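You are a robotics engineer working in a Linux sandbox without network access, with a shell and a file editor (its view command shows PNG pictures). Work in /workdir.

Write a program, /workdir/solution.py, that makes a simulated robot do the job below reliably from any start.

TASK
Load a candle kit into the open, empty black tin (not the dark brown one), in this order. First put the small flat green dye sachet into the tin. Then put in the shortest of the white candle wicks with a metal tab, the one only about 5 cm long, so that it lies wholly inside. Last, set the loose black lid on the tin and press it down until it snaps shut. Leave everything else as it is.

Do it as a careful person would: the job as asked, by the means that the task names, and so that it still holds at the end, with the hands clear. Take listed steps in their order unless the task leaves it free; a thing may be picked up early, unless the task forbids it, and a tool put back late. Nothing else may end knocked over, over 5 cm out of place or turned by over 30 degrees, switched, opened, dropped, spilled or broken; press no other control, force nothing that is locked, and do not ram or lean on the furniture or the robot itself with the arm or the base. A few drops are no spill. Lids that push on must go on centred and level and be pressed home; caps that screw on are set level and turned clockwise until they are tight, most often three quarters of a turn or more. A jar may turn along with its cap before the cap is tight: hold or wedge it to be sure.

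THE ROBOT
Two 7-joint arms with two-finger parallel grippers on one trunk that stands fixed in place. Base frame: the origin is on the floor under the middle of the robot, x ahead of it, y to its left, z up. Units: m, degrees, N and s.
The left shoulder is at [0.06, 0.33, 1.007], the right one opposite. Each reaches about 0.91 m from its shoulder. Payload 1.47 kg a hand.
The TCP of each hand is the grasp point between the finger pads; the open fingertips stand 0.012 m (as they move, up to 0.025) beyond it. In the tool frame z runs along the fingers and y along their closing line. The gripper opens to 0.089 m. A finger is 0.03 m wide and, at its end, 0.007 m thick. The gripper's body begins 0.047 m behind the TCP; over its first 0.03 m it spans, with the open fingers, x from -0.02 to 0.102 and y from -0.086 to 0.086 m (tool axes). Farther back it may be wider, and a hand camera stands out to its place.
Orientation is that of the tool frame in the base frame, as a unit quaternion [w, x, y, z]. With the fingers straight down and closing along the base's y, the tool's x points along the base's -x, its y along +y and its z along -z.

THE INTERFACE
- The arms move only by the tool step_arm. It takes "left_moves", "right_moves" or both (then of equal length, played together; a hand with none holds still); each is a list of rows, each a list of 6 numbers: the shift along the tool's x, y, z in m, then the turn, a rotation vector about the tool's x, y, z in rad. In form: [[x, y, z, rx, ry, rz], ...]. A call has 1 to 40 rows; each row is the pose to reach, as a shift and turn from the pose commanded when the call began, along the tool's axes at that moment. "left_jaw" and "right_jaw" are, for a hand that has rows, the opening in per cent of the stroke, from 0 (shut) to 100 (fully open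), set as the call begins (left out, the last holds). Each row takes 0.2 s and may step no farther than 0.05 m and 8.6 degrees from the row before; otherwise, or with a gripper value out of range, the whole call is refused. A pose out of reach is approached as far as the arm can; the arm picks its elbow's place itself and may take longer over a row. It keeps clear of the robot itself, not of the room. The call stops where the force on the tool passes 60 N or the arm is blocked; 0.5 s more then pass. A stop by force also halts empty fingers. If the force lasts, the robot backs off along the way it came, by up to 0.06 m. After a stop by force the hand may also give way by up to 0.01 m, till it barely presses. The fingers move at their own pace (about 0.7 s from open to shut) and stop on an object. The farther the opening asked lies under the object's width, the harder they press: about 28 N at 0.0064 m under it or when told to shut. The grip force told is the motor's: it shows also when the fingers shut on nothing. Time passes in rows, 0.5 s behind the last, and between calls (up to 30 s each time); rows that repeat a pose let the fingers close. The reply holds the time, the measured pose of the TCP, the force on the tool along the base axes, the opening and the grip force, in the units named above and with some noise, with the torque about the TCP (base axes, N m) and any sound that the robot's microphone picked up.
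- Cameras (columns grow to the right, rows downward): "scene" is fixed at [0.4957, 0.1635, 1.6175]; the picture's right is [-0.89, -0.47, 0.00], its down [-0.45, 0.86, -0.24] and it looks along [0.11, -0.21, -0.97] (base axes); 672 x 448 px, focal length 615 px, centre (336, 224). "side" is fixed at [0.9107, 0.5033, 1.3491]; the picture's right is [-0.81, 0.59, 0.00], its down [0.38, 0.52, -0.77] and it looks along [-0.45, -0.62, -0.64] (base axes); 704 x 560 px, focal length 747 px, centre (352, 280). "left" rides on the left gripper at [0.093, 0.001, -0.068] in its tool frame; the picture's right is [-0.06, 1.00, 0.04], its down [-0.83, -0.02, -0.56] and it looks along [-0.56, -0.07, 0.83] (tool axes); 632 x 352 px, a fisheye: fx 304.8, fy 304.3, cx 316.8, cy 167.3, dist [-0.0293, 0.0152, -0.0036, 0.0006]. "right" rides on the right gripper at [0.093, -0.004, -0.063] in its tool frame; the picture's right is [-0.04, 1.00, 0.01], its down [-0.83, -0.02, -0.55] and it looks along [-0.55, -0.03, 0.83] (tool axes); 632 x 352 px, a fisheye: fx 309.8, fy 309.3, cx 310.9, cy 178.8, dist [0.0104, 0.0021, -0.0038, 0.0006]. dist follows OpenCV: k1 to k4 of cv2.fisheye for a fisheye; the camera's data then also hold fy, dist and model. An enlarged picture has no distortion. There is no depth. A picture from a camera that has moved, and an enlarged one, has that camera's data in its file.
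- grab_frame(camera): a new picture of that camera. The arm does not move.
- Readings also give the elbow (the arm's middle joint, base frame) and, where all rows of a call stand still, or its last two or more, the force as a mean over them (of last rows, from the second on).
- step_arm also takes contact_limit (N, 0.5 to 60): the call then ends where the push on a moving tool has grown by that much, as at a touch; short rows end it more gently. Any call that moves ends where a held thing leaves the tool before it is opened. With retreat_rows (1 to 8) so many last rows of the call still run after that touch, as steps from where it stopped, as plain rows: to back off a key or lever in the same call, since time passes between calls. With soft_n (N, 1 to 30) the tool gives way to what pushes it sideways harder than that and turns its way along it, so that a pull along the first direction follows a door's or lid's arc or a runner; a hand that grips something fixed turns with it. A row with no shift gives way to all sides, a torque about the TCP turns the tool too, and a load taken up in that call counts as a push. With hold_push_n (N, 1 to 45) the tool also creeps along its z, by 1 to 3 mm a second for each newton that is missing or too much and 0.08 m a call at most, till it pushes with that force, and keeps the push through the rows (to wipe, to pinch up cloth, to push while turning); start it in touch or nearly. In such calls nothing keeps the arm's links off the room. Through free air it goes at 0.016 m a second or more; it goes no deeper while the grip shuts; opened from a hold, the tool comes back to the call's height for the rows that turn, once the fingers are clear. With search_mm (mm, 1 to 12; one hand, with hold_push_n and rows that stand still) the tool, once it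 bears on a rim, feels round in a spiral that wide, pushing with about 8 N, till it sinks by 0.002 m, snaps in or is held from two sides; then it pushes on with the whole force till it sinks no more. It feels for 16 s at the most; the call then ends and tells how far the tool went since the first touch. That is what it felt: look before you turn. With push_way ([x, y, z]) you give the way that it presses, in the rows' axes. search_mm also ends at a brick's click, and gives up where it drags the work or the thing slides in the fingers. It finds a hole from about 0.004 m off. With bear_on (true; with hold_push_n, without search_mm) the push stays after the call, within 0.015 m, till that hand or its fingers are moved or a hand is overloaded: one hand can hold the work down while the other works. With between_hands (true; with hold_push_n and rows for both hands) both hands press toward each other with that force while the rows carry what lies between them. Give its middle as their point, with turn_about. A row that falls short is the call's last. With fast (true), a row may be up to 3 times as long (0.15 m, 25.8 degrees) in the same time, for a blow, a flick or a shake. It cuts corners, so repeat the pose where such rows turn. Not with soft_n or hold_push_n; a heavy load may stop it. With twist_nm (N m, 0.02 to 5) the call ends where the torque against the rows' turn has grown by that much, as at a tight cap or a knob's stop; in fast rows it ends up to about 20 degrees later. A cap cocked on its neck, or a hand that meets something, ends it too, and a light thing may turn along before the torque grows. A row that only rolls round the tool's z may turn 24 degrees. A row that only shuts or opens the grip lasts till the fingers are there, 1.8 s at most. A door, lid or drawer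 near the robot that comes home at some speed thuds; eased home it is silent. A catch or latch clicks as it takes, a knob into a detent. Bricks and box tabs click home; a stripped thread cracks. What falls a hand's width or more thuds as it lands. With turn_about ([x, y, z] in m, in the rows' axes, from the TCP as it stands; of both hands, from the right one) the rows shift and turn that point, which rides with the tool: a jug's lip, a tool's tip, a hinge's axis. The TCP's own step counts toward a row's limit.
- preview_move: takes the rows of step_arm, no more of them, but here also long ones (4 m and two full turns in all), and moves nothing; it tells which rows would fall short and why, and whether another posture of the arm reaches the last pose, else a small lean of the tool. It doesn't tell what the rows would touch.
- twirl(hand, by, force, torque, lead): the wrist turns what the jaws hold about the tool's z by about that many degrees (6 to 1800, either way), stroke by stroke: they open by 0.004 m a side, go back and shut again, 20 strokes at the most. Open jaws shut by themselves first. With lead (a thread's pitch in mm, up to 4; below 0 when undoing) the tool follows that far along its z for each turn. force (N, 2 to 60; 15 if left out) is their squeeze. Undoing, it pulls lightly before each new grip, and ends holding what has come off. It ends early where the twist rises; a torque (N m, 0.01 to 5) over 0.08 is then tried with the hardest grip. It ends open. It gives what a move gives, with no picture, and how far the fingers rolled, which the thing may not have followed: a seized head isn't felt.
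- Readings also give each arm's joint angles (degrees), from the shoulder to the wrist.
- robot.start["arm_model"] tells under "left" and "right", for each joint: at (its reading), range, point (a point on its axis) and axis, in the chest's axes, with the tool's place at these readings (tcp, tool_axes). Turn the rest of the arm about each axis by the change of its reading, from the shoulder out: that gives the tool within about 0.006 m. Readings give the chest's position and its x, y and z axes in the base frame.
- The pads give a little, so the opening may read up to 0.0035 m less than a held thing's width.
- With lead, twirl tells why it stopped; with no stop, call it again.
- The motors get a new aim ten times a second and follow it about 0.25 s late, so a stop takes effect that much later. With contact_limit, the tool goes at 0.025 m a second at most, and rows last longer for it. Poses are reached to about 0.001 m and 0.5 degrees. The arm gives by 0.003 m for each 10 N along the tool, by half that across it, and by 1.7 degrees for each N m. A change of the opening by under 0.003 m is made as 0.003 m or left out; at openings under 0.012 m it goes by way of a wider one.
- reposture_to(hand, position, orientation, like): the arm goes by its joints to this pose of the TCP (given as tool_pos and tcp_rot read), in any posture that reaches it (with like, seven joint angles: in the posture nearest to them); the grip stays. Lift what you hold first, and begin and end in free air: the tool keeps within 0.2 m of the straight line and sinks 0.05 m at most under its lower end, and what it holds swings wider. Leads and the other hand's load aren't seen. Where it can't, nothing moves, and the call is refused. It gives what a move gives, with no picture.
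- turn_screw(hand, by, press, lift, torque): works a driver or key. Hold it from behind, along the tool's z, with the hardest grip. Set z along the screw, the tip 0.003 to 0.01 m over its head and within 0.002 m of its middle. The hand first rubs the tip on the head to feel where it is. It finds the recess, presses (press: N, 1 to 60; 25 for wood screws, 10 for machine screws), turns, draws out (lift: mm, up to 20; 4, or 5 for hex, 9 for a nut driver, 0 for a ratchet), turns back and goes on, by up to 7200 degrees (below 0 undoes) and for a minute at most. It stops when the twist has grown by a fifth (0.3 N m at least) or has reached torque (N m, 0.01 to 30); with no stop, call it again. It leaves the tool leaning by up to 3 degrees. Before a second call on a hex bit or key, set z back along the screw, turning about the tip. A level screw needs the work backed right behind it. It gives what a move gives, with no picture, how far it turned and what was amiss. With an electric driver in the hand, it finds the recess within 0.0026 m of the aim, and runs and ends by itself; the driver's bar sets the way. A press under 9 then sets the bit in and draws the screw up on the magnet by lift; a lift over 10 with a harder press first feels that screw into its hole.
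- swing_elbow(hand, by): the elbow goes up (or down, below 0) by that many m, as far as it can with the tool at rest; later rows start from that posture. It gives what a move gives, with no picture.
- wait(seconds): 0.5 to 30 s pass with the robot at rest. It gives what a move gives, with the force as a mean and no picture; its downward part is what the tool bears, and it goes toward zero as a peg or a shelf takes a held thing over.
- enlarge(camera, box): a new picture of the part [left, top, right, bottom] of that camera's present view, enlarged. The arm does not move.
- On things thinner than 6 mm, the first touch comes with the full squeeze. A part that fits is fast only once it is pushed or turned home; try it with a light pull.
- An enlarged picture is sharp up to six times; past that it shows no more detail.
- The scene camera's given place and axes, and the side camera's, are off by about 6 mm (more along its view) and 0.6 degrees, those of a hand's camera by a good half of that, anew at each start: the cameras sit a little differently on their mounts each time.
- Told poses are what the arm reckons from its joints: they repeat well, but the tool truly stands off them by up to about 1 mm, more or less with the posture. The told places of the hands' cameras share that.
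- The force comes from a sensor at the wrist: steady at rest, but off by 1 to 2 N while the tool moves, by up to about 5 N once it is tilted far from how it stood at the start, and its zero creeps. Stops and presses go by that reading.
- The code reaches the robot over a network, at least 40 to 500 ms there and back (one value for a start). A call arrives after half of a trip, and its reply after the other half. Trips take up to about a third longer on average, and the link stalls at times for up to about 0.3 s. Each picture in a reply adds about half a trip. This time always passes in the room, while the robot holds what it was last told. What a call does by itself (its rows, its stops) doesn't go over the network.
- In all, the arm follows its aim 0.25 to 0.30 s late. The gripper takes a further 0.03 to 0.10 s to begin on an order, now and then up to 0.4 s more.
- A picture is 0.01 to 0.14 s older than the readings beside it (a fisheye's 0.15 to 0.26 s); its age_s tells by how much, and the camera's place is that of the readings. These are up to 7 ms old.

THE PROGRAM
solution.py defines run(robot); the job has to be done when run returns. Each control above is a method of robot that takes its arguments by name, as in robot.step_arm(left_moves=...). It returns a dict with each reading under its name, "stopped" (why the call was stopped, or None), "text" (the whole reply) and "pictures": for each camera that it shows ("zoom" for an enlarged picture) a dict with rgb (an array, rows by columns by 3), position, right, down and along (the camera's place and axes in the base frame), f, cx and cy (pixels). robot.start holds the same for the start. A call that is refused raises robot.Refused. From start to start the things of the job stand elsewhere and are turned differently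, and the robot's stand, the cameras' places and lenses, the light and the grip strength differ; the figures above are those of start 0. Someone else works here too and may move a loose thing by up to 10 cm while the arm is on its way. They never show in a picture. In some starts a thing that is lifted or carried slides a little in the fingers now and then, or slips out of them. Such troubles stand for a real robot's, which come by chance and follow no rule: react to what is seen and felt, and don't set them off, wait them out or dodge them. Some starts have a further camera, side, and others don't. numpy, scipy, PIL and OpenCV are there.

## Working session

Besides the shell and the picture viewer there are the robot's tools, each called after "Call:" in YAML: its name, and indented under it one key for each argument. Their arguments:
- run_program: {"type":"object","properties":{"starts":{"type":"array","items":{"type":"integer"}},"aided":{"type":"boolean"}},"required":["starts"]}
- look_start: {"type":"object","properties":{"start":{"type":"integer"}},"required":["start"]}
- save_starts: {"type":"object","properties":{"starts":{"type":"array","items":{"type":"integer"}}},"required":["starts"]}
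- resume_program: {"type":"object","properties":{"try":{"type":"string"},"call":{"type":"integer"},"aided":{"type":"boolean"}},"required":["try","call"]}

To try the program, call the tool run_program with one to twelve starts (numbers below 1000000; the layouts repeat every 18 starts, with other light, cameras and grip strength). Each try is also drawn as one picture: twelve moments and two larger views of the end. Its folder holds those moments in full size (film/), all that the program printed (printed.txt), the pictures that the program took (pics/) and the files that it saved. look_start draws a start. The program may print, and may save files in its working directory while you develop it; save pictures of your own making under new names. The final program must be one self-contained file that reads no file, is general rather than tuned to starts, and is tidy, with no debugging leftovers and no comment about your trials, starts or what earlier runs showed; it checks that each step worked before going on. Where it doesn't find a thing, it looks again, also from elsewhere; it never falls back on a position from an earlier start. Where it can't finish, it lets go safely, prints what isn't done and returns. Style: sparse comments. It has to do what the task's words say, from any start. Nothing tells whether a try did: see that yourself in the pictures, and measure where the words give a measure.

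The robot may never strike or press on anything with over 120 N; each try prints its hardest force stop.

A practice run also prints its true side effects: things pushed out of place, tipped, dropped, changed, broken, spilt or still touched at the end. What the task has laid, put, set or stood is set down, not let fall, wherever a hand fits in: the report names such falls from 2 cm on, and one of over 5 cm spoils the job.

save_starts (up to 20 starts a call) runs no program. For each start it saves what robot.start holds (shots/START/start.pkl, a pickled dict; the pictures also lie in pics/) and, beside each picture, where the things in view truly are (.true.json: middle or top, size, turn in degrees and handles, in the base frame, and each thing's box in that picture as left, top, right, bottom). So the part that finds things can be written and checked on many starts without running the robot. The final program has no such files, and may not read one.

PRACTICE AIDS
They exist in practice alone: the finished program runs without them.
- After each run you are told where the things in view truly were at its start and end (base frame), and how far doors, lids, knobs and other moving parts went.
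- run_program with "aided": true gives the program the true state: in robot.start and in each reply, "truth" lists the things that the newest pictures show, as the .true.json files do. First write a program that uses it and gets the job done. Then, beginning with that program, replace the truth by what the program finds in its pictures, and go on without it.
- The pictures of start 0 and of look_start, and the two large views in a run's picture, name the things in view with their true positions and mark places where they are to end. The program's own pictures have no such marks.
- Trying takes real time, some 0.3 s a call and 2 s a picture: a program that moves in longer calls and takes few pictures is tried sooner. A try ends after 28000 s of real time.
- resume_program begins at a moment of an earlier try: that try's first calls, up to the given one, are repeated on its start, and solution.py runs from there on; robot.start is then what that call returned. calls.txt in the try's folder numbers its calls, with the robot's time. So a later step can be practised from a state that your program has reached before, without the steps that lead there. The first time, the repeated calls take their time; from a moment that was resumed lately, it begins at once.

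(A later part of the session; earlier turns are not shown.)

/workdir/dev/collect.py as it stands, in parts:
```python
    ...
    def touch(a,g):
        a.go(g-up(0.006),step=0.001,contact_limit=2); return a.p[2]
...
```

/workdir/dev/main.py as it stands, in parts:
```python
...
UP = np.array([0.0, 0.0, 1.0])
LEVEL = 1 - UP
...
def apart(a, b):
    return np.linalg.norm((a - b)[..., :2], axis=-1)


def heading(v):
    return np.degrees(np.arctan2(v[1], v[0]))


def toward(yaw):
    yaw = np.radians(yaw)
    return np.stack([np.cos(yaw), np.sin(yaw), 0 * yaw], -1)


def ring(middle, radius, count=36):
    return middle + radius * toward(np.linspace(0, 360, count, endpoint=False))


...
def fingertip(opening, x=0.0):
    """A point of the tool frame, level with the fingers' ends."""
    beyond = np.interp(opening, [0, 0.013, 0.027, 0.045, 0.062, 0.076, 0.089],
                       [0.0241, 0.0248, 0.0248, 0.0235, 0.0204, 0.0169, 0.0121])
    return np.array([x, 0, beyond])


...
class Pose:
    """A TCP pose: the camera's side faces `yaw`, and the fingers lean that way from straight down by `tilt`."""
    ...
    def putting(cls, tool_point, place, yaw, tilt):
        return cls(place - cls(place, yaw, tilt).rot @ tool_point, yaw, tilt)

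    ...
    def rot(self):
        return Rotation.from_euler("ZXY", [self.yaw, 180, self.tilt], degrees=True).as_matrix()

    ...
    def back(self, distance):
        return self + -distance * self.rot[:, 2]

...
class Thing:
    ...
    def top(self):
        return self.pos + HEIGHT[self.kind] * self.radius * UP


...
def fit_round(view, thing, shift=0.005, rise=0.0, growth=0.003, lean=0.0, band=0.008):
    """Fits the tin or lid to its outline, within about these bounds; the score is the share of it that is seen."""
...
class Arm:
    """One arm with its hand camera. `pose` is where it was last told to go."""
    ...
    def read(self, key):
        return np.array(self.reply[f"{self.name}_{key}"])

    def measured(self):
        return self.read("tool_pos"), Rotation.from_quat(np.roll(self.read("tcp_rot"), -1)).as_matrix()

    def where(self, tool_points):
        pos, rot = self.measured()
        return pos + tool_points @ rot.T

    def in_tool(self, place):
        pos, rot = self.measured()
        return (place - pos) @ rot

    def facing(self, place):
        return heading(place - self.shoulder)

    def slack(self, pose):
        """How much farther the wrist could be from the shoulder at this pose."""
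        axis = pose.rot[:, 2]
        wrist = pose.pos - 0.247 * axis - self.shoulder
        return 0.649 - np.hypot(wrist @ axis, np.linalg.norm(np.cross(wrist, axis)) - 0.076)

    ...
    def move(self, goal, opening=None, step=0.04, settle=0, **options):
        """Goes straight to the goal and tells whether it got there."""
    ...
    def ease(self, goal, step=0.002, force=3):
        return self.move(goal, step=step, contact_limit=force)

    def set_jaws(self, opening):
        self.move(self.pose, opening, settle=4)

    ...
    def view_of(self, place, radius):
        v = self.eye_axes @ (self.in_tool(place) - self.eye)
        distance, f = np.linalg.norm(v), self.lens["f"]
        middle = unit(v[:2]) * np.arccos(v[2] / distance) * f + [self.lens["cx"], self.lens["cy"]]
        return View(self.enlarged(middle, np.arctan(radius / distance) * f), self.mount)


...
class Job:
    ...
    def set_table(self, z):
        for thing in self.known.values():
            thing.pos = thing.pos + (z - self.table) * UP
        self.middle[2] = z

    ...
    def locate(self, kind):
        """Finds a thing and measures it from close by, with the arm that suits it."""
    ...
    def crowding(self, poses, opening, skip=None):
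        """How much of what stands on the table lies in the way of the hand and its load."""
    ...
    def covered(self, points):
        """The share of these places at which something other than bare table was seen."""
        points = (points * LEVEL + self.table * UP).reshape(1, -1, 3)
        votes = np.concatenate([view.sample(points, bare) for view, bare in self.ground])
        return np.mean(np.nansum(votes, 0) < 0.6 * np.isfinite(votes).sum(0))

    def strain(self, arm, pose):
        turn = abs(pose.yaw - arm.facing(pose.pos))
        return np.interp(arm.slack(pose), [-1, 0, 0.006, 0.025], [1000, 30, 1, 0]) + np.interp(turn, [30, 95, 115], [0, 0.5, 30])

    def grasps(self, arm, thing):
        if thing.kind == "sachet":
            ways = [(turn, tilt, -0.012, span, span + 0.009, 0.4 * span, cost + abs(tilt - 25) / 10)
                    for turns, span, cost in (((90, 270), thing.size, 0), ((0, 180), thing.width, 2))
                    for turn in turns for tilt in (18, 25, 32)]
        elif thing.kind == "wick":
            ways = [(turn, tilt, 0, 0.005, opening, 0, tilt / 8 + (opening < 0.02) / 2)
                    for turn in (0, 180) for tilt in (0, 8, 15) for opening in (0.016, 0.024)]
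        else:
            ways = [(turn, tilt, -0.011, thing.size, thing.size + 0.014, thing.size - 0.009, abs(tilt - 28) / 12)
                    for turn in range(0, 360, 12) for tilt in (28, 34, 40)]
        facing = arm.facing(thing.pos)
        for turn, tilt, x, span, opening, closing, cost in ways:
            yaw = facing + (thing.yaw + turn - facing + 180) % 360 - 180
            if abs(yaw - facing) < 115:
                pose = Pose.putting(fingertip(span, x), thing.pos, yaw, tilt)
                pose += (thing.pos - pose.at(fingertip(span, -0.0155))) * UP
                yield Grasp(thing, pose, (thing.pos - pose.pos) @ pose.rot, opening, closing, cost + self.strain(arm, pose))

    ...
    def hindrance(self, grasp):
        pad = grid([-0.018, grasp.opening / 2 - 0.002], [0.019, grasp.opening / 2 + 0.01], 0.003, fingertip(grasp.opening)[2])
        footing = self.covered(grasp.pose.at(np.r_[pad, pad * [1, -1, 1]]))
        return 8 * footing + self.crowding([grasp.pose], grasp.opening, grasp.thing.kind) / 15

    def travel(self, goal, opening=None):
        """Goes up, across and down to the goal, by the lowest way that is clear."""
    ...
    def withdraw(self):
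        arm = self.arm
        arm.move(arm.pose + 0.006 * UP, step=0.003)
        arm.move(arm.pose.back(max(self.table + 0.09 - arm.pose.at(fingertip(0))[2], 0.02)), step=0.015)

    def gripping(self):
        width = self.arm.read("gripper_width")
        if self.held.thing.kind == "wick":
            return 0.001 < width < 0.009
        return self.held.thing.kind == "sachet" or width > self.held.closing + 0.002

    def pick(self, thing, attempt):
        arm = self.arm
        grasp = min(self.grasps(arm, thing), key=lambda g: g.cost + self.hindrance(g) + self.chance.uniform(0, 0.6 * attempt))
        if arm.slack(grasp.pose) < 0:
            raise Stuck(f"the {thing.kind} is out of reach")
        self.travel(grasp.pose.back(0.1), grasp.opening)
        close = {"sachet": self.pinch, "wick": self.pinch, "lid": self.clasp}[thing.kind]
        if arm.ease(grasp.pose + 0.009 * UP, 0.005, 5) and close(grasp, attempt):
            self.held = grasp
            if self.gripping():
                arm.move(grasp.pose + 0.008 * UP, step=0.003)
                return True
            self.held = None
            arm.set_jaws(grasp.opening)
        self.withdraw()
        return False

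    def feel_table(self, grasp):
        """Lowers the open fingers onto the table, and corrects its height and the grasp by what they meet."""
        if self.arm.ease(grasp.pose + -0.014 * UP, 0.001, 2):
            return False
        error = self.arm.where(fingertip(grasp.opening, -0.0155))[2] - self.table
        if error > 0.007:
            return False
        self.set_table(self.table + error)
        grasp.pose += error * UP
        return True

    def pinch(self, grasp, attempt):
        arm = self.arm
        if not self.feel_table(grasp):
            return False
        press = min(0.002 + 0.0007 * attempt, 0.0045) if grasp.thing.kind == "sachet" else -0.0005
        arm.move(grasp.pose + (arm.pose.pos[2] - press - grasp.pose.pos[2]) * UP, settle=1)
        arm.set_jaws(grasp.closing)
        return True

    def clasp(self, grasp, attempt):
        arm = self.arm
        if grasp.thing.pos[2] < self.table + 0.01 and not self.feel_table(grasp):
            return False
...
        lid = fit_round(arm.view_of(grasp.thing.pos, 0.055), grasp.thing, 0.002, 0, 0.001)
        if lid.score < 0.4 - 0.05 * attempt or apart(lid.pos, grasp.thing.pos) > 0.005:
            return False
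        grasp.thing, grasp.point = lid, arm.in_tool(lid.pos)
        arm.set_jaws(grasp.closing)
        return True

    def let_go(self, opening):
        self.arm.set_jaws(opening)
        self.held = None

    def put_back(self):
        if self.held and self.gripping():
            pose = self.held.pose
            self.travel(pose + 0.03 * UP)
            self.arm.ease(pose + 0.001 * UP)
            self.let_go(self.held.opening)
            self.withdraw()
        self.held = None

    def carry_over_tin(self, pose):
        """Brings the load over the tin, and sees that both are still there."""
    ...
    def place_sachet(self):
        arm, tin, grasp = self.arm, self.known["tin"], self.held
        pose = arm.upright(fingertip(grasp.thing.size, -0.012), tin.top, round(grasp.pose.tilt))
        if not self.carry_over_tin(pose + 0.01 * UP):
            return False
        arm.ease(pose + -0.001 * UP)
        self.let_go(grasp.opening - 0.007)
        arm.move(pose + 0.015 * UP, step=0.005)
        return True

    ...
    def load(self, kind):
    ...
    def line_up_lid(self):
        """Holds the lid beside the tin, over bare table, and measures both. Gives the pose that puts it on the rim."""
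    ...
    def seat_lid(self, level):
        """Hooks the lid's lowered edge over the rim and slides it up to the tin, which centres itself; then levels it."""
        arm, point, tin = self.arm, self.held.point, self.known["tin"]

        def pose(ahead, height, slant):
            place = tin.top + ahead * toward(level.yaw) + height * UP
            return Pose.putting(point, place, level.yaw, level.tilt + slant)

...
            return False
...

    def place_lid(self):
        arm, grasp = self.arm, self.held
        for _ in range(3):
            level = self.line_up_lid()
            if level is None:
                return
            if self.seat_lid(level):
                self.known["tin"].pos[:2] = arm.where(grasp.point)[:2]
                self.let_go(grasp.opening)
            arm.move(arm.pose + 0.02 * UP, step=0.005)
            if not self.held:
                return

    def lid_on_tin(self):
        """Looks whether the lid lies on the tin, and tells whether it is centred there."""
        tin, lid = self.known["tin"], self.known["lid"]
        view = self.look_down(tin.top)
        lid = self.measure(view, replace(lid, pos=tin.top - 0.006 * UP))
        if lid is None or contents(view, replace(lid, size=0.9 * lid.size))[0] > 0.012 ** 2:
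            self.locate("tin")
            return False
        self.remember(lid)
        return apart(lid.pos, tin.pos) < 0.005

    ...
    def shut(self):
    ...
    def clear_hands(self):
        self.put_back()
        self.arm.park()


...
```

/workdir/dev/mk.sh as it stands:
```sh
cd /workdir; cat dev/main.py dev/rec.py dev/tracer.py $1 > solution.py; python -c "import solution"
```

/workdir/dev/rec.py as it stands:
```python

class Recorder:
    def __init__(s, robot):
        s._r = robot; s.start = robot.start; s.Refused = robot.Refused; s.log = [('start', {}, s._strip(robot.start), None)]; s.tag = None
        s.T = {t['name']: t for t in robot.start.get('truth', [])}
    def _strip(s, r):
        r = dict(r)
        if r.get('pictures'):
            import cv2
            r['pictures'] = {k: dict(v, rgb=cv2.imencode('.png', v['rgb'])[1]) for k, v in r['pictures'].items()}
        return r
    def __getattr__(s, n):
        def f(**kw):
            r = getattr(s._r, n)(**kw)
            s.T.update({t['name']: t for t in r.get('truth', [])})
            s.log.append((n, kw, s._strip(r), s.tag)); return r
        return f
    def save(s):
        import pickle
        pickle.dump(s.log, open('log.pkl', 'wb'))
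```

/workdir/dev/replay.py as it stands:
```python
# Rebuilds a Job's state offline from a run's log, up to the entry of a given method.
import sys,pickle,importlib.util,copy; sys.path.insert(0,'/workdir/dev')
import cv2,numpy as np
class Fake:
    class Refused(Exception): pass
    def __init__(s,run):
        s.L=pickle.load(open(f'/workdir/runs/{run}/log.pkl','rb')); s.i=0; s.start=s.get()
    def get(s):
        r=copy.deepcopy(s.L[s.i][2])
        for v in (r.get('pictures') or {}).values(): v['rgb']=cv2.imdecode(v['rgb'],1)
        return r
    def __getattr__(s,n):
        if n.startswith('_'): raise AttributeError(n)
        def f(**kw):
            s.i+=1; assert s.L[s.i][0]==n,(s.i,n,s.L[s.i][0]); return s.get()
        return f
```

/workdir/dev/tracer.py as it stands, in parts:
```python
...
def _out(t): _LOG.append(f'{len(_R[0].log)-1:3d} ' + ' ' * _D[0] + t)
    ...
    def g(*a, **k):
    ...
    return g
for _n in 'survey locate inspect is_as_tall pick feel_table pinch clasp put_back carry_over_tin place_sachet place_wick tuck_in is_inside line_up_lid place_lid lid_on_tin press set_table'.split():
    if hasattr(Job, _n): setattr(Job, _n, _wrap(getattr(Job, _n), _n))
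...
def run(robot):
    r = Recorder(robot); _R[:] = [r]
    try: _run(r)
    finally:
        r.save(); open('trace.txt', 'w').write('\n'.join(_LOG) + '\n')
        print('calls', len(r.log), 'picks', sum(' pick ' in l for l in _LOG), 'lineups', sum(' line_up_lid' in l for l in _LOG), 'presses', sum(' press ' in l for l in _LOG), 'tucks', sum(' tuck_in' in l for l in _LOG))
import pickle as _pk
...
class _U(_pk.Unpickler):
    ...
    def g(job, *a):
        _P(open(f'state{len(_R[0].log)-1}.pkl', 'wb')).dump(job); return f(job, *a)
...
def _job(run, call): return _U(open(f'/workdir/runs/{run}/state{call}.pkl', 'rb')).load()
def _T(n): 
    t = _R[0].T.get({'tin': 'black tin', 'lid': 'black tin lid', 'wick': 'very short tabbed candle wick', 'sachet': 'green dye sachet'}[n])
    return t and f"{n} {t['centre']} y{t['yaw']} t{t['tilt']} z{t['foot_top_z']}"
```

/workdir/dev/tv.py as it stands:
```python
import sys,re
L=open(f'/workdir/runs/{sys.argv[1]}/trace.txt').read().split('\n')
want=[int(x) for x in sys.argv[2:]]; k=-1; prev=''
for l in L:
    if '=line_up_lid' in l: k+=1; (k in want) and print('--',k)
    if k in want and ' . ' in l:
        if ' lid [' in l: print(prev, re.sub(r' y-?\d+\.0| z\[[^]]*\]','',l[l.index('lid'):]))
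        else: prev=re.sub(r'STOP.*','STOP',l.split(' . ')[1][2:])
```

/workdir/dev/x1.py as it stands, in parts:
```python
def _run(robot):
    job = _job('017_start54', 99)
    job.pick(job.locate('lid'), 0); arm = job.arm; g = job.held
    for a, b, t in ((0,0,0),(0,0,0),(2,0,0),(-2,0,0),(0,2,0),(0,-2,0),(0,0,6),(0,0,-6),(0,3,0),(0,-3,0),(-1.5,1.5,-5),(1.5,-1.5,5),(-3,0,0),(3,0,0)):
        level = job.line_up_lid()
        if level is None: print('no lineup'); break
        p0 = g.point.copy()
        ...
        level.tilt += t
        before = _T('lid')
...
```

```bash
cd /workdir; python - <<'E'
s=open('dev/main.py').read()
old=s[s.index("        def height():\n            return arm.where(point)"):s.index("    def place_lid(self")]
new='''        if not (arm.move(pose(-0.009, 0.016, 16), step=0.012) and self.gripping()):
            return False
        for way in ((-0.009, 0, 16), (0.004, 0.0005, 16), (0.007, -0.006, 0)):
            arm.ease(pose(*way), 0.001, 5)
        arm.ease(pose(0.0065, -0.018, 0), 0.001, 6)
        return 0.0045 < tin.top[2] - arm.where(point)[2] < 0.013

'''
s=s.replace(old,new)
s=s.replace("ways = [(turn, tilt, -0.006, thing.size,","ways = [(turn, tilt, -0.011, thing.size,").replace("arm.move(grasp.pose + 0.0015 * UP, step=0.003, settle=3)","arm.move(grasp.pose + 0.001 * UP, step=0.003, settle=3)")
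open('dev/main.py','w').write(s)
E
grep -n "def seat_lid" -A18 dev/main.py; sh dev/mk.sh dev/x1.py
```

```text
938:    def seat_lid(self, level):
939-        """Hooks the lid's lowered edge over the rim and slides it up to the tin, which centres itself; then levels it."""
940-        arm, point, tin = self.arm, self.held.point, self.known["tin"]
941-
942-        def pose(ahead, height, slant):
943-            place = tin.top + ahead * toward(level.yaw) + height * UP
944-            return Pose.putting(point, place, level.yaw, level.tilt + slant)
945-
946-        if not (arm.move(pose(-0.009, 0.016, 16), step=0.012) and self.gripping()):
947-            return False
948-        for way in ((-0.009, 0, 16), (0.004, 0.0005, 16), (0.007, -0.006, 0)):
949-            arm.ease(pose(*way), 0.001, 5)
950-        arm.ease(pose(0.0065, -0.018, 0), 0.001, 6)
951-        return 0.0045 < tin.top[2] - arm.where(point)[2] < 0.013
952-
953-    def place_lid(self):
954-        arm, grasp = self.arm, self.held
955-        for _ in range(3):
956-            level = self.line_up_lid()
```

Call:
resume_program:
  try: "017_start54"
  call: 99
  aided: true

```text
start 54: the program ran to its end; ended at 532 s after 143 calls; force stops 0; side effects: tin black was pushed out of place; picture: runs/022_start54/film.png
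truly, at the start (base frame, m): green dye sachet middle [0.754, 0.102, 0.721], turned -76.0 degrees; black tin middle [0.584, 0.111, 0.738], turned -15.0 degrees; very short tabbed candle wick middle [0.631, -0.064, 0.724], turned 131.0 degrees; dark blue rag middle [0.699, -0.179, 0.727], its own corners [[0.607, -0.13, 0.723], [0.651, -0.11, 0.724], [0.792, -0.174, 0.723], [0.764, -0.132, 0.723]], 55% lying open; black tin lid middle [0.79, -0.058, 0.726], turned -145.0 degrees; scale unit key middle [0.638, 0.307, 0.742], slid to -0.0 (shut 0.0, open 0.001); scale tare key middle [0.637, 0.327, 0.742], slid to -0.0 (shut 0.0, open 0.001); scale power key middle [0.637, 0.346, 0.742], slid to -0.0 (shut 0.0, open 0.001); waxy gold tin middle [0.854, -0.194, 0.74], turned -134.0 degrees; probe sheath middle [0.88, -0.114, 0.727], turned 102.0 degrees; white paper serviette middle [0.711, 0.222, 0.722], its own corners [[0.642, 0.245, 0.721], [0.649, 0.253, 0.721], [0.769, 0.266, 0.722], [0.76, 0.271, 0.721]], 53% lying open; thermometer unit key middle [0.875, -0.039, 0.734], slid to -0.0 (shut 0.0, open 0.001)
truly, at the end (base frame, m): green dye sachet middle [0.562, 0.021, 0.725], turned -106.0 degrees; black tin middle [0.559, 0.023, 0.738], turned -10.0 degrees; very short tabbed candle wick middle [0.558, 0.027, 0.728], turned 166.0 degrees; black tin lid middle [0.786, -0.057, 0.726], turned -140.0 degrees; thermometer unit key middle [0.875, -0.039, 0.734], slid to -0.0 (shut 0.0, open 0.001); probe thermometer middle [0.876, -0.056, 0.727], turned 172.0 degrees; dark blue rag middle [0.699, -0.179, 0.727], its own corners [[0.607, -0.13, 0.723], [0.651, -0.11, 0.724], [0.792, -0.174, 0.723], [0.764, -0.132, 0.723]], 55% lying open; probe sheath middle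 [0.88, -0.114, 0.727], turned 102.0 degrees; lighter button middle [0.899, -0.025, 0.726], slid to -0.0 (shut 0.0, open 0.004); wooden craft stick middle [0.856, 0.092, 0.777], turned -131.0 degrees; teal gas lighter middle [0.908, 0.007, 0.726], turned -94.0 degrees; copper tin lid middle [0.917, -0.069, 0.728], turned -88.0 degrees; waxy gold tin middle [0.854, -0.194, 0.74], turned -134.0 degrees; wooden craft stick middle [0.905, 0.091, 0.78], turned -134.0 degrees; purple wax bowl middle [0.882, 0.121, 0.749], turned -18.0 degrees; gold tin lid middle [0.948, -0.132, 0.759], turned -79.0 degrees
truly, parts that move: scale unit key slides from 0 (shut) to 1 (open) mm: -0 at the start, -0 to -0 on the way, -0 at the end; scale tare key slides from 0 (shut) to 1 (open) mm: -0 at the start, -0 to -0 on the way, -0 at the end; scale power key slides from 0 (shut) to 1 (open) mm: -0 at the start, -0 to -0 on the way, -0 at the end; thermometer unit key slides from 0 (shut) to 1 (open) mm: -0 at the start, -0 to -0 on the way, -0 at the end; lighter button slides from 0 (shut) to 4 (open) mm: -0 at the start, -0 to -0 on the way, -0 at the end; thermometer power key slides from 0 (shut) to 1 (open) mm: -0 at the start, -0 to -0 on the way, -0 at the end
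(0, 0, 0) True -7.7 t0 | lid [0.582, 0.104, 0.753] y130.0 t0 z[0.747, 0.759] tin [0.582, 0.104, 0.738] y-16.0 t0 z[0.72, 0.755]
(0, 0, 0) True -6.7 t0 | lid [0.582, 0.099, 0.754] y129.0 t4 z[0.745, 0.764] tin [0.582, 0.099, 0.738] y-16.0 t0 z[0.72, 0.756]
(2, 0, 0) True -6.8 t4 | lid [0.58, 0.094, 0.754] y128.0 t4 z[0.745, 0.763] tin [0.58, 0.094, 0.738] y-17.0 t1 z[0.72, 0.756]
(-2, 0, 0) True -7.7 t1 | lid [0.58, 0.09, 0.753] y128.0 t0 z[0.747, 0.759] tin [0.58, 0.09, 0.738] y-17.0 t0 z[0.72, 0.755]
(0, 2, 0) True -7.3 t1 | lid [0.581, 0.085, 0.753] y128.0 t1 z[0.747, 0.759] tin [0.581, 0.085, 0.738] y-16.0 t0 z[0.72, 0.755]
(0, -2, 0) False -3.2 t1 | lid [0.577, 0.082, 0.757] y128.0 t10 z[0.743, 0.771] tin [0.577, 0.081, 0.738] y-17.0 t0 z[0.72, 0.755]
(0, 0, 6) False -1.9 t5 | lid [0.576, 0.08, 0.759] y128.0 t15 z[0.741, 0.776] tin [0.575, 0.069, 0.738] y-17.0 t0 z[0.72, 0.755]
(0, 0, -6) True -7.4 t4 | lid [0.575, 0.064, 0.753] y127.0 t2 z[0.747, 0.76] tin [0.575, 0.064, 0.738] y-17.0 t1 z[0.72, 0.756]
(0, 3, 0) False -2.0 t5 | lid [0.576, 0.062, 0.759] y127.0 t9 z[0.746, 0.772] tin [0.576, 0.059, 0.738] y-14.0 t0 z[0.72, 0.756]
(0, -3, 0) False -1.9 t6 | lid [0.571, 0.058, 0.759] y126.0 t12 z[0.744, 0.774] tin [0.57, 0.054, 0.738] y-13.0 t0 z[0.72, 0.756]
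(-1.5, 1.5, -5) True -7.8 t5 | lid [0.57, 0.052, 0.753] y125.0 t1 z[0.747, 0.759] tin [0.57, 0.052, 0.738] y-9.0 t0 z[0.72, 0.755]
(1.5, -1.5, 5) False -2.0 t6 | lid [0.567, 0.051, 0.759] y126.0 t17 z[0.74, 0.778] tin [0.565, 0.041, 0.738] y-10.0 t0 z[0.72, 0.755]
(-3, 0, 0) False 2.0 t2 | lid [0.567, 0.044, 0.76] y127.0 t6 z[0.75, 0.771] tin [0.562, 0.031, 0.738] y-10.0 t0 z[0.72, 0.755]
(3, 0, 0) True -7.4 t3 | lid [0.56, 0.022, 0.754] y127.0 t2 z[0.746, 0.761] tin [0.56, 0.023, 0.738] y-10.0 t1 z[0.72, 0.756]
calls 144 picks 1 lineups 14 presses 0 tucks 0
```

```bash
cd /workdir; python dev/tv.py 022_start54 0 1 5 6 8 9 12 | awk '/^--/{n=0} {if(n<6)print; n++}' | sed 's/^<\[[^]]*\] y-[0-9]* //; s/w64[^ ]*//'
```

```text
-- 0
t56> e[ 0.1 -0.1  0.9] F[ 0.2  2.4 -1.3] w65.3/27.6   lid [0.585, 0.122, 0.777] t16 tin [0.584, 0.111, 0.738] t0
t56> e[-0.7 -0.5  0.7] F[ 0.1  2.4 -1.2] w65.3/27.4   lid [0.584, 0.121, 0.761] t16 tin [0.584, 0.111, 0.738] t0
t56> e[-0.5 -0.2  0.3] F[ 0.2  2.8 -1.3] w65.3/27.3   lid [0.583, 0.109, 0.761] t16 tin [0.583, 0.106, 0.738] t0
t40> e[-1.1 -0.2  0.4] F[-0.1  2.  -0.8] w65.3/27.7   lid [0.582, 0.104, 0.755] t0 tin [0.582, 0.104, 0.738] t0
t40> e[-0.2 -0.7 10.4] F[-0.2  2.2  0.5] w65.3/27.5  STOP lid [0.582, 0.104, 0.753] t0 tin [0.582, 0.104, 0.738] t0
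-- 1
t56> e[0.3 0.2 0.1] F[ 0.2  2.8 -1.4] w65.3/26.9   lid [0.584, 0.116, 0.777] t16 tin [0.582, 0.104, 0.738] t0
t56> e[-0.2 -0.5 -0.3] F[ 0.2  2.6 -1.6] w65.3/27.5   lid [0.584, 0.115, 0.76] t16 tin [0.582, 0.104, 0.738] t0
t56> e[-0.2  0.1 -0.3] F[ 0.   2.8 -1.3] w65.3/27.7   lid [0.582, 0.103, 0.761] t16 tin [0.582, 0.1, 0.738] t0
t40> e[0.6 1.9 1.8] F[-0.2  2.  -1. ] w65.3/27.4  STOP lid [0.582, 0.099, 0.757] t6 tin [0.581, 0.099, 0.738] t0
t40> e[ 0.4  1.1 11.2] F[-0.2  2.1  0.4] w65.3/27.4  STOP lid [0.582, 0.099, 0.754] t4 tin [0.582, 0.099, 0.738] t0
-- 5
t56> e[-0.9 -0.5 -0.8] F[-0.2  2.5 -2.1] w65.3/26.7   lid [0.58, 0.095, 0.776] t17 tin [0.58, 0.085, 0.738] t0
t56> e[-1.1 -0.6  0. ] F[ 0.5  2.2 -0.5] w65.3/26.9   lid [0.579, 0.096, 0.76] t17 tin [0.579, 0.084, 0.738] t0
t56> e[-0.7 -0.5 -0.9] F[ 0.3  2.4 -1.4] w65.3/27.5   lid [0.577, 0.083, 0.76] t17 tin [0.577, 0.08, 0.738] t0
t40> e[0.4 5.4 3.2] F[-0.3  1.6  0.2] w65.3/26.9  STOP lid [0.577, 0.082, 0.759] t9 tin [0.577, 0.08, 0.738] t0
t40> e[ 0.5  4.3 14.3] F[-0.2  1.1  0.7] w65.3/27.3  STOP lid [0.577, 0.082, 0.757] t10 tin [0.577, 0.081, 0.738] t0
-- 6
t62> e[-0.2  0.8 -0.1] F[ 0.2  2.7 -1.6] w65.3/27.5   lid [0.579, 0.094, 0.776] t27 tin [0.577, 0.081, 0.738] t0
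t62> e[-0.2  0.9 -0.5] F[ 0.2  2.8 -1. ] w65.3/27.0   lid [0.579, 0.094, 0.759] t26 tin [0.577, 0.081, 0.738] t0
t62> e[-0.4  1.4 -0.5] F[ 0.3  2.7 -0.5] w65.3/26.8   lid [0.576, 0.082, 0.76] t26 tin [0.575, 0.07, 0.738] t0
t46> e[0.7 4.5 3.1] F[0.9 2.2 1.7] w65.3/26.8  STOP lid [0.576, 0.079, 0.758] t16 tin [0.575, 0.068, 0.738] t0
t46> e[ 0.2  4.7 15.5] F[-0.3  1.4  0.4] w65.3/27.0  STOP lid [0.576, 0.08, 0.759] t15 tin [0.575, 0.069, 0.738] t0
-- 8
t56> e[-0.5  0.5 -0.4] F[ 0.1  2.4 -1.4]    lid [0.579, 0.076, 0.776] t21 tin [0.575, 0.065, 0.738] t0
t56> e[-0.7  0.6 -0.9] F[-0.1  2.5 -1.2]    lid [0.579, 0.076, 0.76] t21 tin [0.575, 0.065, 0.738] t0
t56> e[-0.2  0.5 -0.7] F[-0.2  2.5 -1.1]    lid [0.577, 0.063, 0.76] t21 tin [0.575, 0.059, 0.738] t0
t40> e[0.4 4.3 3.3] F[-0.7  1.5  1.1]   STOP lid [0.576, 0.061, 0.759] t10 tin [0.576, 0.058, 0.738] t0
t40> e[ 0.5  4.2 15.7] F[0.  1.5 0.6]   STOP lid [0.576, 0.062, 0.759] t9 tin [0.576, 0.059, 0.738] t0
-- 9
t56> e[-0.5  0.9 -0.1] F[ 0.1  2.3 -1.7]    lid [0.574, 0.073, 0.776] t21 tin [0.576, 0.06, 0.738] t0
t56> e[0.3 0.2 0.7] F[0.2 2.6 1.3]    lid [0.575, 0.073, 0.761] t21 tin [0.576, 0.06, 0.738] t1
t56> e[-0.3  0.2 -0.5] F[ 0.   2.5 -0.9]    lid [0.572, 0.06, 0.76] t21 tin [0.572, 0.054, 0.738] t0
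t40> e[0.3 5.4 3.2] F[0.  1.4 1.6]   STOP lid [0.571, 0.058, 0.759] t13 tin [0.57, 0.054, 0.738] t0
t40> e[ 0.3  4.3 15.5] F[0.  1.5 0.5]   STOP lid [0.571, 0.058, 0.759] t12 tin [0.57, 0.054, 0.738] t0
-- 12
t56> e[-0.1 -0.4  0. ] F[ 0.1  2.4 -1.7]    lid [0.568, 0.057, 0.773] t13 tin [0.565, 0.041, 0.738] t0
t56> e[-0.  -0.5  1.7] F[0.2 2.6 1.8]    lid [0.569, 0.057, 0.759] t13 tin [0.565, 0.041, 0.738] t1
t56> e[1.3 1.1 1. ] F[0.5 3.8 2. ]    lid [0.567, 0.046, 0.759] t13 tin [0.563, 0.032, 0.738] t1
t40> e[2.8 6.3 6.5] F[ 0.   2.4 -0.5]   STOP lid [0.566, 0.043, 0.76] t7 tin [0.562, 0.031, 0.738] t0
t40> e[ 2.9  5.5 18.9] F[ 0.1  1.9 -0.9]   STOP lid [0.567, 0.044, 0.76] t6 tin [0.562, 0.031, 0.738] t0
```

```bash
cd /workdir; python - <<'E'
s=open('dev/main.py').read()
old=s[s.index("    def seat_lid(self"):s.index("    def lid_on_tin(self")]
new='''    def seat_lid(self, level, slant):
        """Hooks the lid's lowered edge over the rim and slides it on till the tin follows, centred; then levels it."""
        arm, point, rim = self.arm, self.held.point, self.known["tin"].top

        def pose(ahead, height, slant):
            return Pose.putting(point, rim + ahead * toward(level.yaw) + height * UP, level.yaw, level.tilt + slant)

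        def height():
            return arm.where(point)[2] - rim[2]

        if not (arm.move(pose(-0.007, 0.015, slant), step=0.012) and self.gripping()):
            return False
        arm.ease(pose(-0.007, -0.005, slant), 0.001, 1.5)
        for ahead in (0.002, 0.006, 0.01):
            if height() > 0.005 or not self.gripping():
                return False
            clear, slant = height() + 0.001, arm.pose.tilt - level.tilt
            arm.move(arm.pose + 0.001 * UP)
            arm.ease(pose(ahead, clear, slant), 0.001, 4)
            if arm.ease(pose(ahead + 0.003, -0.006, 0), 0.001, 4):
                arm.ease(pose(ahead + 0.0025, -0.016, 0), 0.001, 6)
            if height() < -0.005:
                return height() > -0.013
        return False

    def place_lid(self):
        arm, grasp, home = self.arm, self.held, self.known["tin"].pos
        for slant in (12, 16):
            level = self.line_up_lid()
            if level is None:
                return
            if self.seat_lid(level, slant):
                arm.move(arm.pose + 0.001 * UP)
                arm.ease(arm.pose + (home - arm.where(grasp.point)) * LEVEL)
                self.known["tin"].pos[:2] = arm.where(grasp.point)[:2]
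                self.let_go(grasp.opening)
            arm.move(arm.pose + 0.02 * UP, step=0.005)
            if not self.held:
                return

'''
s=s.replace(old,new)
open('dev/main.py','w').write(s)
E
cat > dev/x1.py <<'E'
def _run(robot):
    job = _job(RUN, 99)
    home = job.known['tin'].pos.copy()
    for a, b, t in ((0,0,0),(2,0,0),(-2,0,0),(0,2,0),(0,-2,0),(0,0,5),(0,0,-5),(0,3,0),(0,-3,0),(-1,1,-4),(1,-1,4),(1.5,1.5,0)):
        job.pick(job.locate('lid'), 0); arm = job.arm; g = job.held
        level = job.line_up_lid()
        if level is None: print('no lineup'); break
        p0 = g.point.copy()
        g.point = p0 - (a * toward(level.yaw) + b * toward(level.yaw + 90)) @ level.rot / 1000
        level.tilt += t
        before = _T('lid'); n = len(robot.log)
        ok = job.seat_lid(level, 12)
        print((a, b, t), ok, len(robot.log) - n, '%.1f' % (1000 * (arm.where(g.point)[2] - job.known['tin'].top[2])), before.split()[5], '|', _T('lid'), _T('tin'))
        g.point = p0
        if ok:
            arm.move(arm.pose + 0.001 * UP); arm.ease(arm.pose + (home - arm.where(g.point)) * LEVEL)
        arm.move(arm.pose + 0.02 * UP, step=0.004)
        job.known['tin'].pos[:2] = robot.T['black tin']['centre'][:2]
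        job.put_back()
_m0 = Arm.move
def _m1(s, *a, **k):
    r = _m0(s, *a, **k); _out(f'.      {_T("lid")} {_T("tin")}'); return r
Arm.move = _m1
RUN='017_start54'
E
sh dev/mk.sh dev/x1.py
```

```text
(no output)
```

Call:
resume_program:
  try: "017_start54"
  call: 99
  aided: true

```text
start 54: the program ran to its end; ended at 1018 s after 355 calls; force stops 0; side effects: none; picture: runs/023_start54/film.png
truly, at the start (base frame, m): green dye sachet middle [0.754, 0.102, 0.721], turned -76.0 degrees; black tin middle [0.584, 0.111, 0.738], turned -15.0 degrees; very short tabbed candle wick middle [0.631, -0.064, 0.724], turned 131.0 degrees; dark blue rag middle [0.699, -0.179, 0.727], its own corners [[0.607, -0.13, 0.723], [0.651, -0.11, 0.724], [0.792, -0.174, 0.723], [0.764, -0.132, 0.723]], 55% lying open; black tin lid middle [0.79, -0.058, 0.726], turned -145.0 degrees; scale unit key middle [0.638, 0.307, 0.742], slid to -0.0 (shut 0.0, open 0.001); scale tare key middle [0.637, 0.327, 0.742], slid to -0.0 (shut 0.0, open 0.001); scale power key middle [0.637, 0.346, 0.742], slid to -0.0 (shut 0.0, open 0.001); waxy gold tin middle [0.854, -0.194, 0.74], turned -134.0 degrees; probe sheath middle [0.88, -0.114, 0.727], turned 102.0 degrees; white paper serviette middle [0.711, 0.222, 0.722], its own corners [[0.642, 0.245, 0.721], [0.649, 0.253, 0.721], [0.769, 0.266, 0.722], [0.76, 0.271, 0.721]], 53% lying open; thermometer unit key middle [0.875, -0.039, 0.734], slid to -0.0 (shut 0.0, open 0.001)
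truly, at the end (base frame, m): green dye sachet middle [0.582, 0.114, 0.725], turned -119.0 degrees; black tin middle [0.583, 0.11, 0.738], turned -20.0 degrees; very short tabbed candle wick middle [0.583, 0.117, 0.728], turned 150.0 degrees; black tin lid middle [0.767, -0.056, 0.726], turned -140.0 degrees; dark blue rag middle [0.699, -0.179, 0.727], its own corners [[0.607, -0.13, 0.723], [0.651, -0.11, 0.724], [0.792, -0.174, 0.723], [0.764, -0.132, 0.723]], 55% lying open; thermometer unit key middle [0.875, -0.039, 0.734], slid to -0.0 (shut 0.0, open 0.001); thermometer power key middle [0.872, -0.003, 0.734], slid to -0.0 (shut 0.0, open 0.001); probe thermometer middle [0.876, -0.056, 0.727], turned 172.0 degrees; probe sheath middle [0.88, -0.114, 0.727], turned 102.0 degrees; wooden craft stick middle [0.856, 0.092, 0.777], turned -131.0 degrees; lighter button middle [0.899, -0.025, 0.726], slid to -0.0 (shut 0.0, open 0.004); waxy gold tin middle [0.854, -0.194, 0.74], turned -134.0 degrees; teal gas lighter middle [0.908, 0.007, 0.726], turned -94.0 degrees; copper tin lid middle [0.917, -0.069, 0.728], turned -88.0 degrees; wooden craft stick middle [0.905, 0.091, 0.78], turned -134.0 degrees; purple wax bowl middle [0.882, 0.121, 0.749], turned -18.0 degrees
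truly, parts that move: scale unit key slides from 0 (shut) to 1 (open) mm: -0 at the start, -0 to -0 on the way, -0 at the end; scale tare key slides from 0 (shut) to 1 (open) mm: -0 at the start, -0 to -0 on the way, -0 at the end; scale power key slides from 0 (shut) to 1 (open) mm: -0 at the start, -0 to -0 on the way, -0 at the end; thermometer unit key slides from 0 (shut) to 1 (open) mm: -0 at the start, -0 to -0 on the way, -0 at the end; lighter button slides from 0 (shut) to 4 (open) mm: -0 at the start, -0 to -0 on the way, -0 at the end; thermometer power key slides from 0 (shut) to 1 (open) mm: -0 at the start, -0 to -0 on the way, -0 at the end
(0, 0, 0) True 9 -7.5 t0 | lid [0.583, 0.103, 0.753] y129.0 t0 z[0.747, 0.759] tin [0.583, 0.103, 0.738] y-17.0 t0 z[0.72, 0.755]
(2, 0, 0) True 6 -8.5 t0 | lid [0.584, 0.117, 0.753] y-43.0 t0 z[0.747, 0.759] tin [0.584, 0.116, 0.738] y-19.0 t0 z[0.72, 0.755]
(-2, 0, 0) True 6 -8.7 t0 | lid [0.583, 0.114, 0.753] y-43.0 t0 z[0.747, 0.759] tin [0.583, 0.114, 0.738] y-18.0 t0 z[0.72, 0.755]
(0, 2, 0) True 6 -7.6 t2 | lid [0.581, 0.115, 0.754] y-53.0 t2 z[0.746, 0.761] tin [0.581, 0.116, 0.738] y-19.0 t0 z[0.72, 0.756]
(0, -2, 0) True 6 -6.8 t6 | lid [0.585, 0.115, 0.755] y-54.0 t6 z[0.745, 0.765] tin [0.585, 0.115, 0.738] y-22.0 t0 z[0.72, 0.756]
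(0, 0, 5) True 5 -5.8 t1 | lid [0.584, 0.113, 0.756] y-54.0 t7 z[0.745, 0.767] tin [0.584, 0.114, 0.738] y-18.0 t0 z[0.72, 0.755]
(0, 0, -5) False 11 -1.8 t1 | lid [0.583, 0.12, 0.761] y-34.0 t3 z[0.753, 0.769] tin [0.584, 0.116, 0.738] y-20.0 t0 z[0.72, 0.756]
(0, 3, 0) False 11 -2.4 t0 | lid [0.579, 0.123, 0.759] y-29.0 t2 z[0.751, 0.767] tin [0.58, 0.122, 0.741] y-18.0 t7 z[0.718, 0.764]
(0, -3, 0) True 6 -8.7 t0 | lid [0.582, 0.129, 0.753] y-28.0 t0 z[0.747, 0.759] tin [0.582, 0.128, 0.738] y-19.0 t0 z[0.72, 0.755]
(-1, 1, -4) True 9 -7.3 t1 | lid [0.582, 0.118, 0.754] y-28.0 t4 z[0.745, 0.763] tin [0.581, 0.118, 0.738] y-21.0 t1 z[0.72, 0.756]
(1, -1, 4) True 6 -7.3 t3 | lid [0.585, 0.115, 0.754] y-28.0 t3 z[0.746, 0.762] tin [0.585, 0.115, 0.738] y-19.0 t0 z[0.72, 0.756]
(1.5, 1.5, 0) True 12 -9.1 t0 | lid [0.581, 0.122, 0.753] y-28.0 t0 z[0.747, 0.759] tin [0.58, 0.122, 0.738] y-21.0 t0 z[0.72, 0.755]
calls 356 picks 12 lineups 12 presses 0 tucks 0
```

```bash
cd /workdir; python - <<'E'
s=open('dev/main.py').read()
old=s[s.index("    def pick(self"):s.index("    def let_go(self")]
new='''    def pick(self, thing, attempt):
        arm = self.arm
        grasp = min(self.grasps(arm, thing), key=lambda g: g.cost + self.hindrance(g) + self.chance.uniform(0, 0.6 * attempt))
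        if arm.slack(grasp.pose) < 0 or not self.reach_for(grasp):
            self.withdraw()
            self.drag_clear(self.locate(thing.kind))
            return False
        if self.clasp(grasp, attempt) if thing.kind == "lid" else self.pinch(grasp, attempt):
            self.held = grasp
            if self.gripping():
                arm.move(grasp.pose + 0.008 * UP, step=0.003)
                return True
            self.let_go(grasp.opening)
        self.withdraw()
        return False

    def reach_for(self, grasp):
        """Lowers the open fingers round the thing and onto the table, whose height is corrected by that touch."""
        arm = self.arm
        self.travel(grasp.pose.back(0.1), grasp.opening)
        if not arm.ease(grasp.pose + 0.009 * UP, 0.005, 4):
            return False
        if grasp.thing.pos[2] > self.table + 0.01:
            return True
        arm.ease(grasp.pose + -0.014 * UP, 0.001, 2)
        error = arm.where(fingertip(grasp.opening, -0.0155))[2] - self.table
        if not -0.011 < error < 0.007:
            return False
        self.set_table(self.table + error)
        grasp.pose += error * UP
        return True

    def drag_clear(self, thing):
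        """Slides a thing that is hemmed in to open ground, under one corner of the shut fingers."""
        arm, others = self.arm, [other for other in self.known.values() if other is not thing]

        def cramped(place):
            near = sum(max(other.radius + thing.radius + 0.04 - apart(place, other.pos), 0) for other in others)
            return 3 * self.covered(ring(place, thing.radius + 0.01)) + 50 * near + 20 * max(apart(place, arm.shoulder), 0.75)

        shift = min(ring(0, 0.035, 16), key=lambda shift: cramped(thing.pos + shift))
        pose = min((Pose.putting(fingertip(0, -0.0155), thing.top, arm.facing(thing.pos) + turn, tilt)
                    for turn in range(-90, 91, 30) for tilt in (15, 30, 45)),
                   key=lambda pose: self.crowding([pose], 0, thing.kind) / 5 + self.strain(arm, pose))
        self.travel(pose + 0.07 * UP, 0)
        if not arm.ease(pose + -0.016 * UP, 0.002, 2):
            arm.move(arm.pose + -0.002 * UP)
            arm.ease(arm.pose + shift, 0.003, 8)
        self.withdraw()

    def pinch(self, grasp, attempt):
        arm = self.arm
        press = min(0.002 + 0.0005 * attempt, 0.0035) if grasp.thing.kind == "sachet" else -0.0005
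        arm.move(grasp.pose + (arm.pose.pos[2] - press - grasp.pose.pos[2]) * UP, settle=1)
        arm.set_jaws(grasp.closing)
        return True

    def clasp(self, grasp, attempt):
        arm = self.arm
        arm.move(grasp.pose + 0.001 * UP, step=0.003, settle=3)
        lid = fit_round(arm.view_of(grasp.thing.pos, 0.055), grasp.thing, 0.002, 0, 0.001)
        if lid.score < 0.4 - 0.05 * attempt or apart(lid.pos, grasp.thing.pos) > 0.005:
            return False
        grasp.thing, grasp.point = lid, arm.in_tool(lid.pos)
        arm.set_jaws(grasp.closing)
        return True

'''
s=s.replace(old,new)
s=s.replace("""        if not self.carry_over_tin(pose + 0.01 * UP):
            return False
        arm.ease(pose + -0.001 * UP)""","""        if not self.carry_over_tin(pose + 0.025 * UP):
            return False
        arm.ease(pose + -0.001 * UP, 0.003)""")
s=s.replace("self.travel(pose + 0.03 * UP)\n            arm","XX").replace("""            self.travel(pose + 0.03 * UP)
            self.arm.ease(pose + 0.001 * UP)""","""            self.travel(pose + 0.055 * UP)
            self.arm.ease(pose + 0.001 * UP)""")
open('dev/main.py','w').write(s)
t=open('dev/tracer.py').read()
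t=t.replace("pick feel_table pinch","pick reach_for drag_clear seat_lid pinch").replace("'tucks', sum(' tuck_in' in l for l in _LOG))","'tucks', sum(' tuck_in' in l for l in _LOG), 'drags', sum(' drag_clear' in l for l in _LOG))")
open('dev/tracer.py','w').write(t)
E
cat > dev/x2.py <<'E'
def _sync(job, robot):
    for arm in job.arms:
        arm.reply = robot.start
        if arm is job.arm:
            pos, arm.rot = arm.measured(); arm.pose = Pose(pos, heading(arm.rot[:, 0]), np.degrees(np.arcsin(arm.rot[2, 0])))
def _run(robot):
    job = _job('017_start60', 25); _sync(job, robot)
    job.locate('tin'); job.load('sachet'); job.load('wick'); job.shut(); job.clear_hands()
E
git -C /workdir status >/dev/null 2>&1 || true
sh dev/mk.sh; cat > /tmp/st.py <<'E'
import sys,os,time; sys.path[:0]=['/workdir','/workdir/dev']
from replay import Fake
import solution as S
for run in sys.argv[1:]:
    os.makedirs('/tmp/rp',exist_ok=True); os.chdir('/tmp/rp'); os.system('rm -f state*')
    try: S.run(Fake(run))
    except (AssertionError,IndexError) as e: print('diverged',e)
    os.system(f'cp state* /workdir/runs/{run}/; ls state*')
E
python /tmp/st.py 017_start60; sh dev/mk.sh dev/x2.py
```

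```text
state25.pkl
calls 43 picks 1 lineups 0 presses 0 tucks 0 drags 0
diverged (43, 'step_arm', 'enlarge')
```

Call:
resume_program:
  try: "017_start60"
  call: 79
  aided: true

```text
start 60: the program ran to its end; ended at 424 s after 128 calls; force stops 0; side effects: none; picture: runs/024_start60/film.png
truly, at the start (base frame, m): green dye sachet middle [0.532, 0.024, 0.68], turned 109.0 degrees; black tin middle [0.564, -0.059, 0.696], turned 28.0 degrees; very short tabbed candle wick middle [0.629, 0.009, 0.683], turned 0.0 degrees; scale unit key middle [0.621, 0.284, 0.7], slid to -0.0 (shut 0.0, open 0.001); scale tare key middle [0.626, 0.302, 0.7], slid to -0.0 (shut 0.0, open 0.001); scale power key middle [0.631, 0.32, 0.7], slid to -0.0 (shut 0.0, open 0.001); dark blue rag middle [0.63, -0.239, 0.686], its own corners [[0.55, -0.181, 0.682], [0.593, -0.168, 0.683], [0.718, -0.246, 0.682], [0.697, -0.203, 0.682]], 55% lying open; white paper serviette middle [0.69, 0.137, 0.681], its own corners [[0.628, 0.167, 0.68], [0.635, 0.173, 0.68], [0.751, 0.172, 0.681], [0.743, 0.177, 0.68]], 53% lying open; white kitchen scale middle [0.704, 0.313, 0.696], turned -107.0 degrees; black tin lid middle [0.729, -0.128, 0.685], turned -109.0 degrees; waxy gold tin middle [0.777, -0.271, 0.698], turned -131.0 degrees; wick sticker middle [0.768, 0.1, 0.68], turned -89.0 degrees; probe sheath middle [0.808, -0.2, 0.686], turned 88.0 degrees; wooden craft stick middle [0.834, 0.068, 0.736], turned -149.0 degrees; gold tin lid middle [0.87, -0.224, 0.716], turned -113.0 degrees; wooden craft stick middle [0.811, -0.004, 0.733], turned -138.0 degrees
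truly, at the end (base frame, m): green dye sachet middle [0.614, -0.038, 0.684], turned 117.0 degrees; black tin middle [0.614, -0.038, 0.696], turned 27.0 degrees; very short tabbed candle wick middle [0.616, -0.038, 0.69], turned 26.0 degrees; scale power key middle [0.631, 0.32, 0.7], slid to -0.0 (shut 0.0, open 0.001); scale tare key middle [0.626, 0.302, 0.7], slid to -0.0 (shut 0.0, open 0.001); scale unit key middle [0.621, 0.284, 0.7], slid to -0.0 (shut 0.0, open 0.001); dark blue rag middle [0.63, -0.239, 0.686], its own corners [[0.55, -0.181, 0.682], [0.593, -0.168, 0.683], [0.718, -0.246, 0.682], [0.697, -0.203, 0.682]], 55% lying open; white kitchen scale middle [0.704, 0.313, 0.696], turned -107.0 degrees; crumpled tissue middle [0.702, 0.532, 0.691]
truly, parts that move: scale unit key slides from 0 (shut) to 1 (open) mm: -0 at the start, -0 to -0 on the way, -0 at the end; scale tare key slides from 0 (shut) to 1 (open) mm: -0 at the start, -0 to -0 on the way, -0 at the end; scale power key slides from 0 (shut) to 1 (open) mm: -0 at the start, -0 to -0 on the way, -0 at the end; thermometer power key slides from 0 (shut) to 1 (open) mm: -0 at the start, -0 to -0 on the way, -0 at the end; thermometer unit key slides from 0 (shut) to 1 (open) mm: -0 at the start, -0 to -0 on the way, -0 at the end; lighter button slides from 0 (shut) to 4 (open) mm: -0 at the start, -0 to -0 on the way, -0 at the end
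calls 129 picks 4 lineups 1 presses 1 tucks 0 drags 1
```

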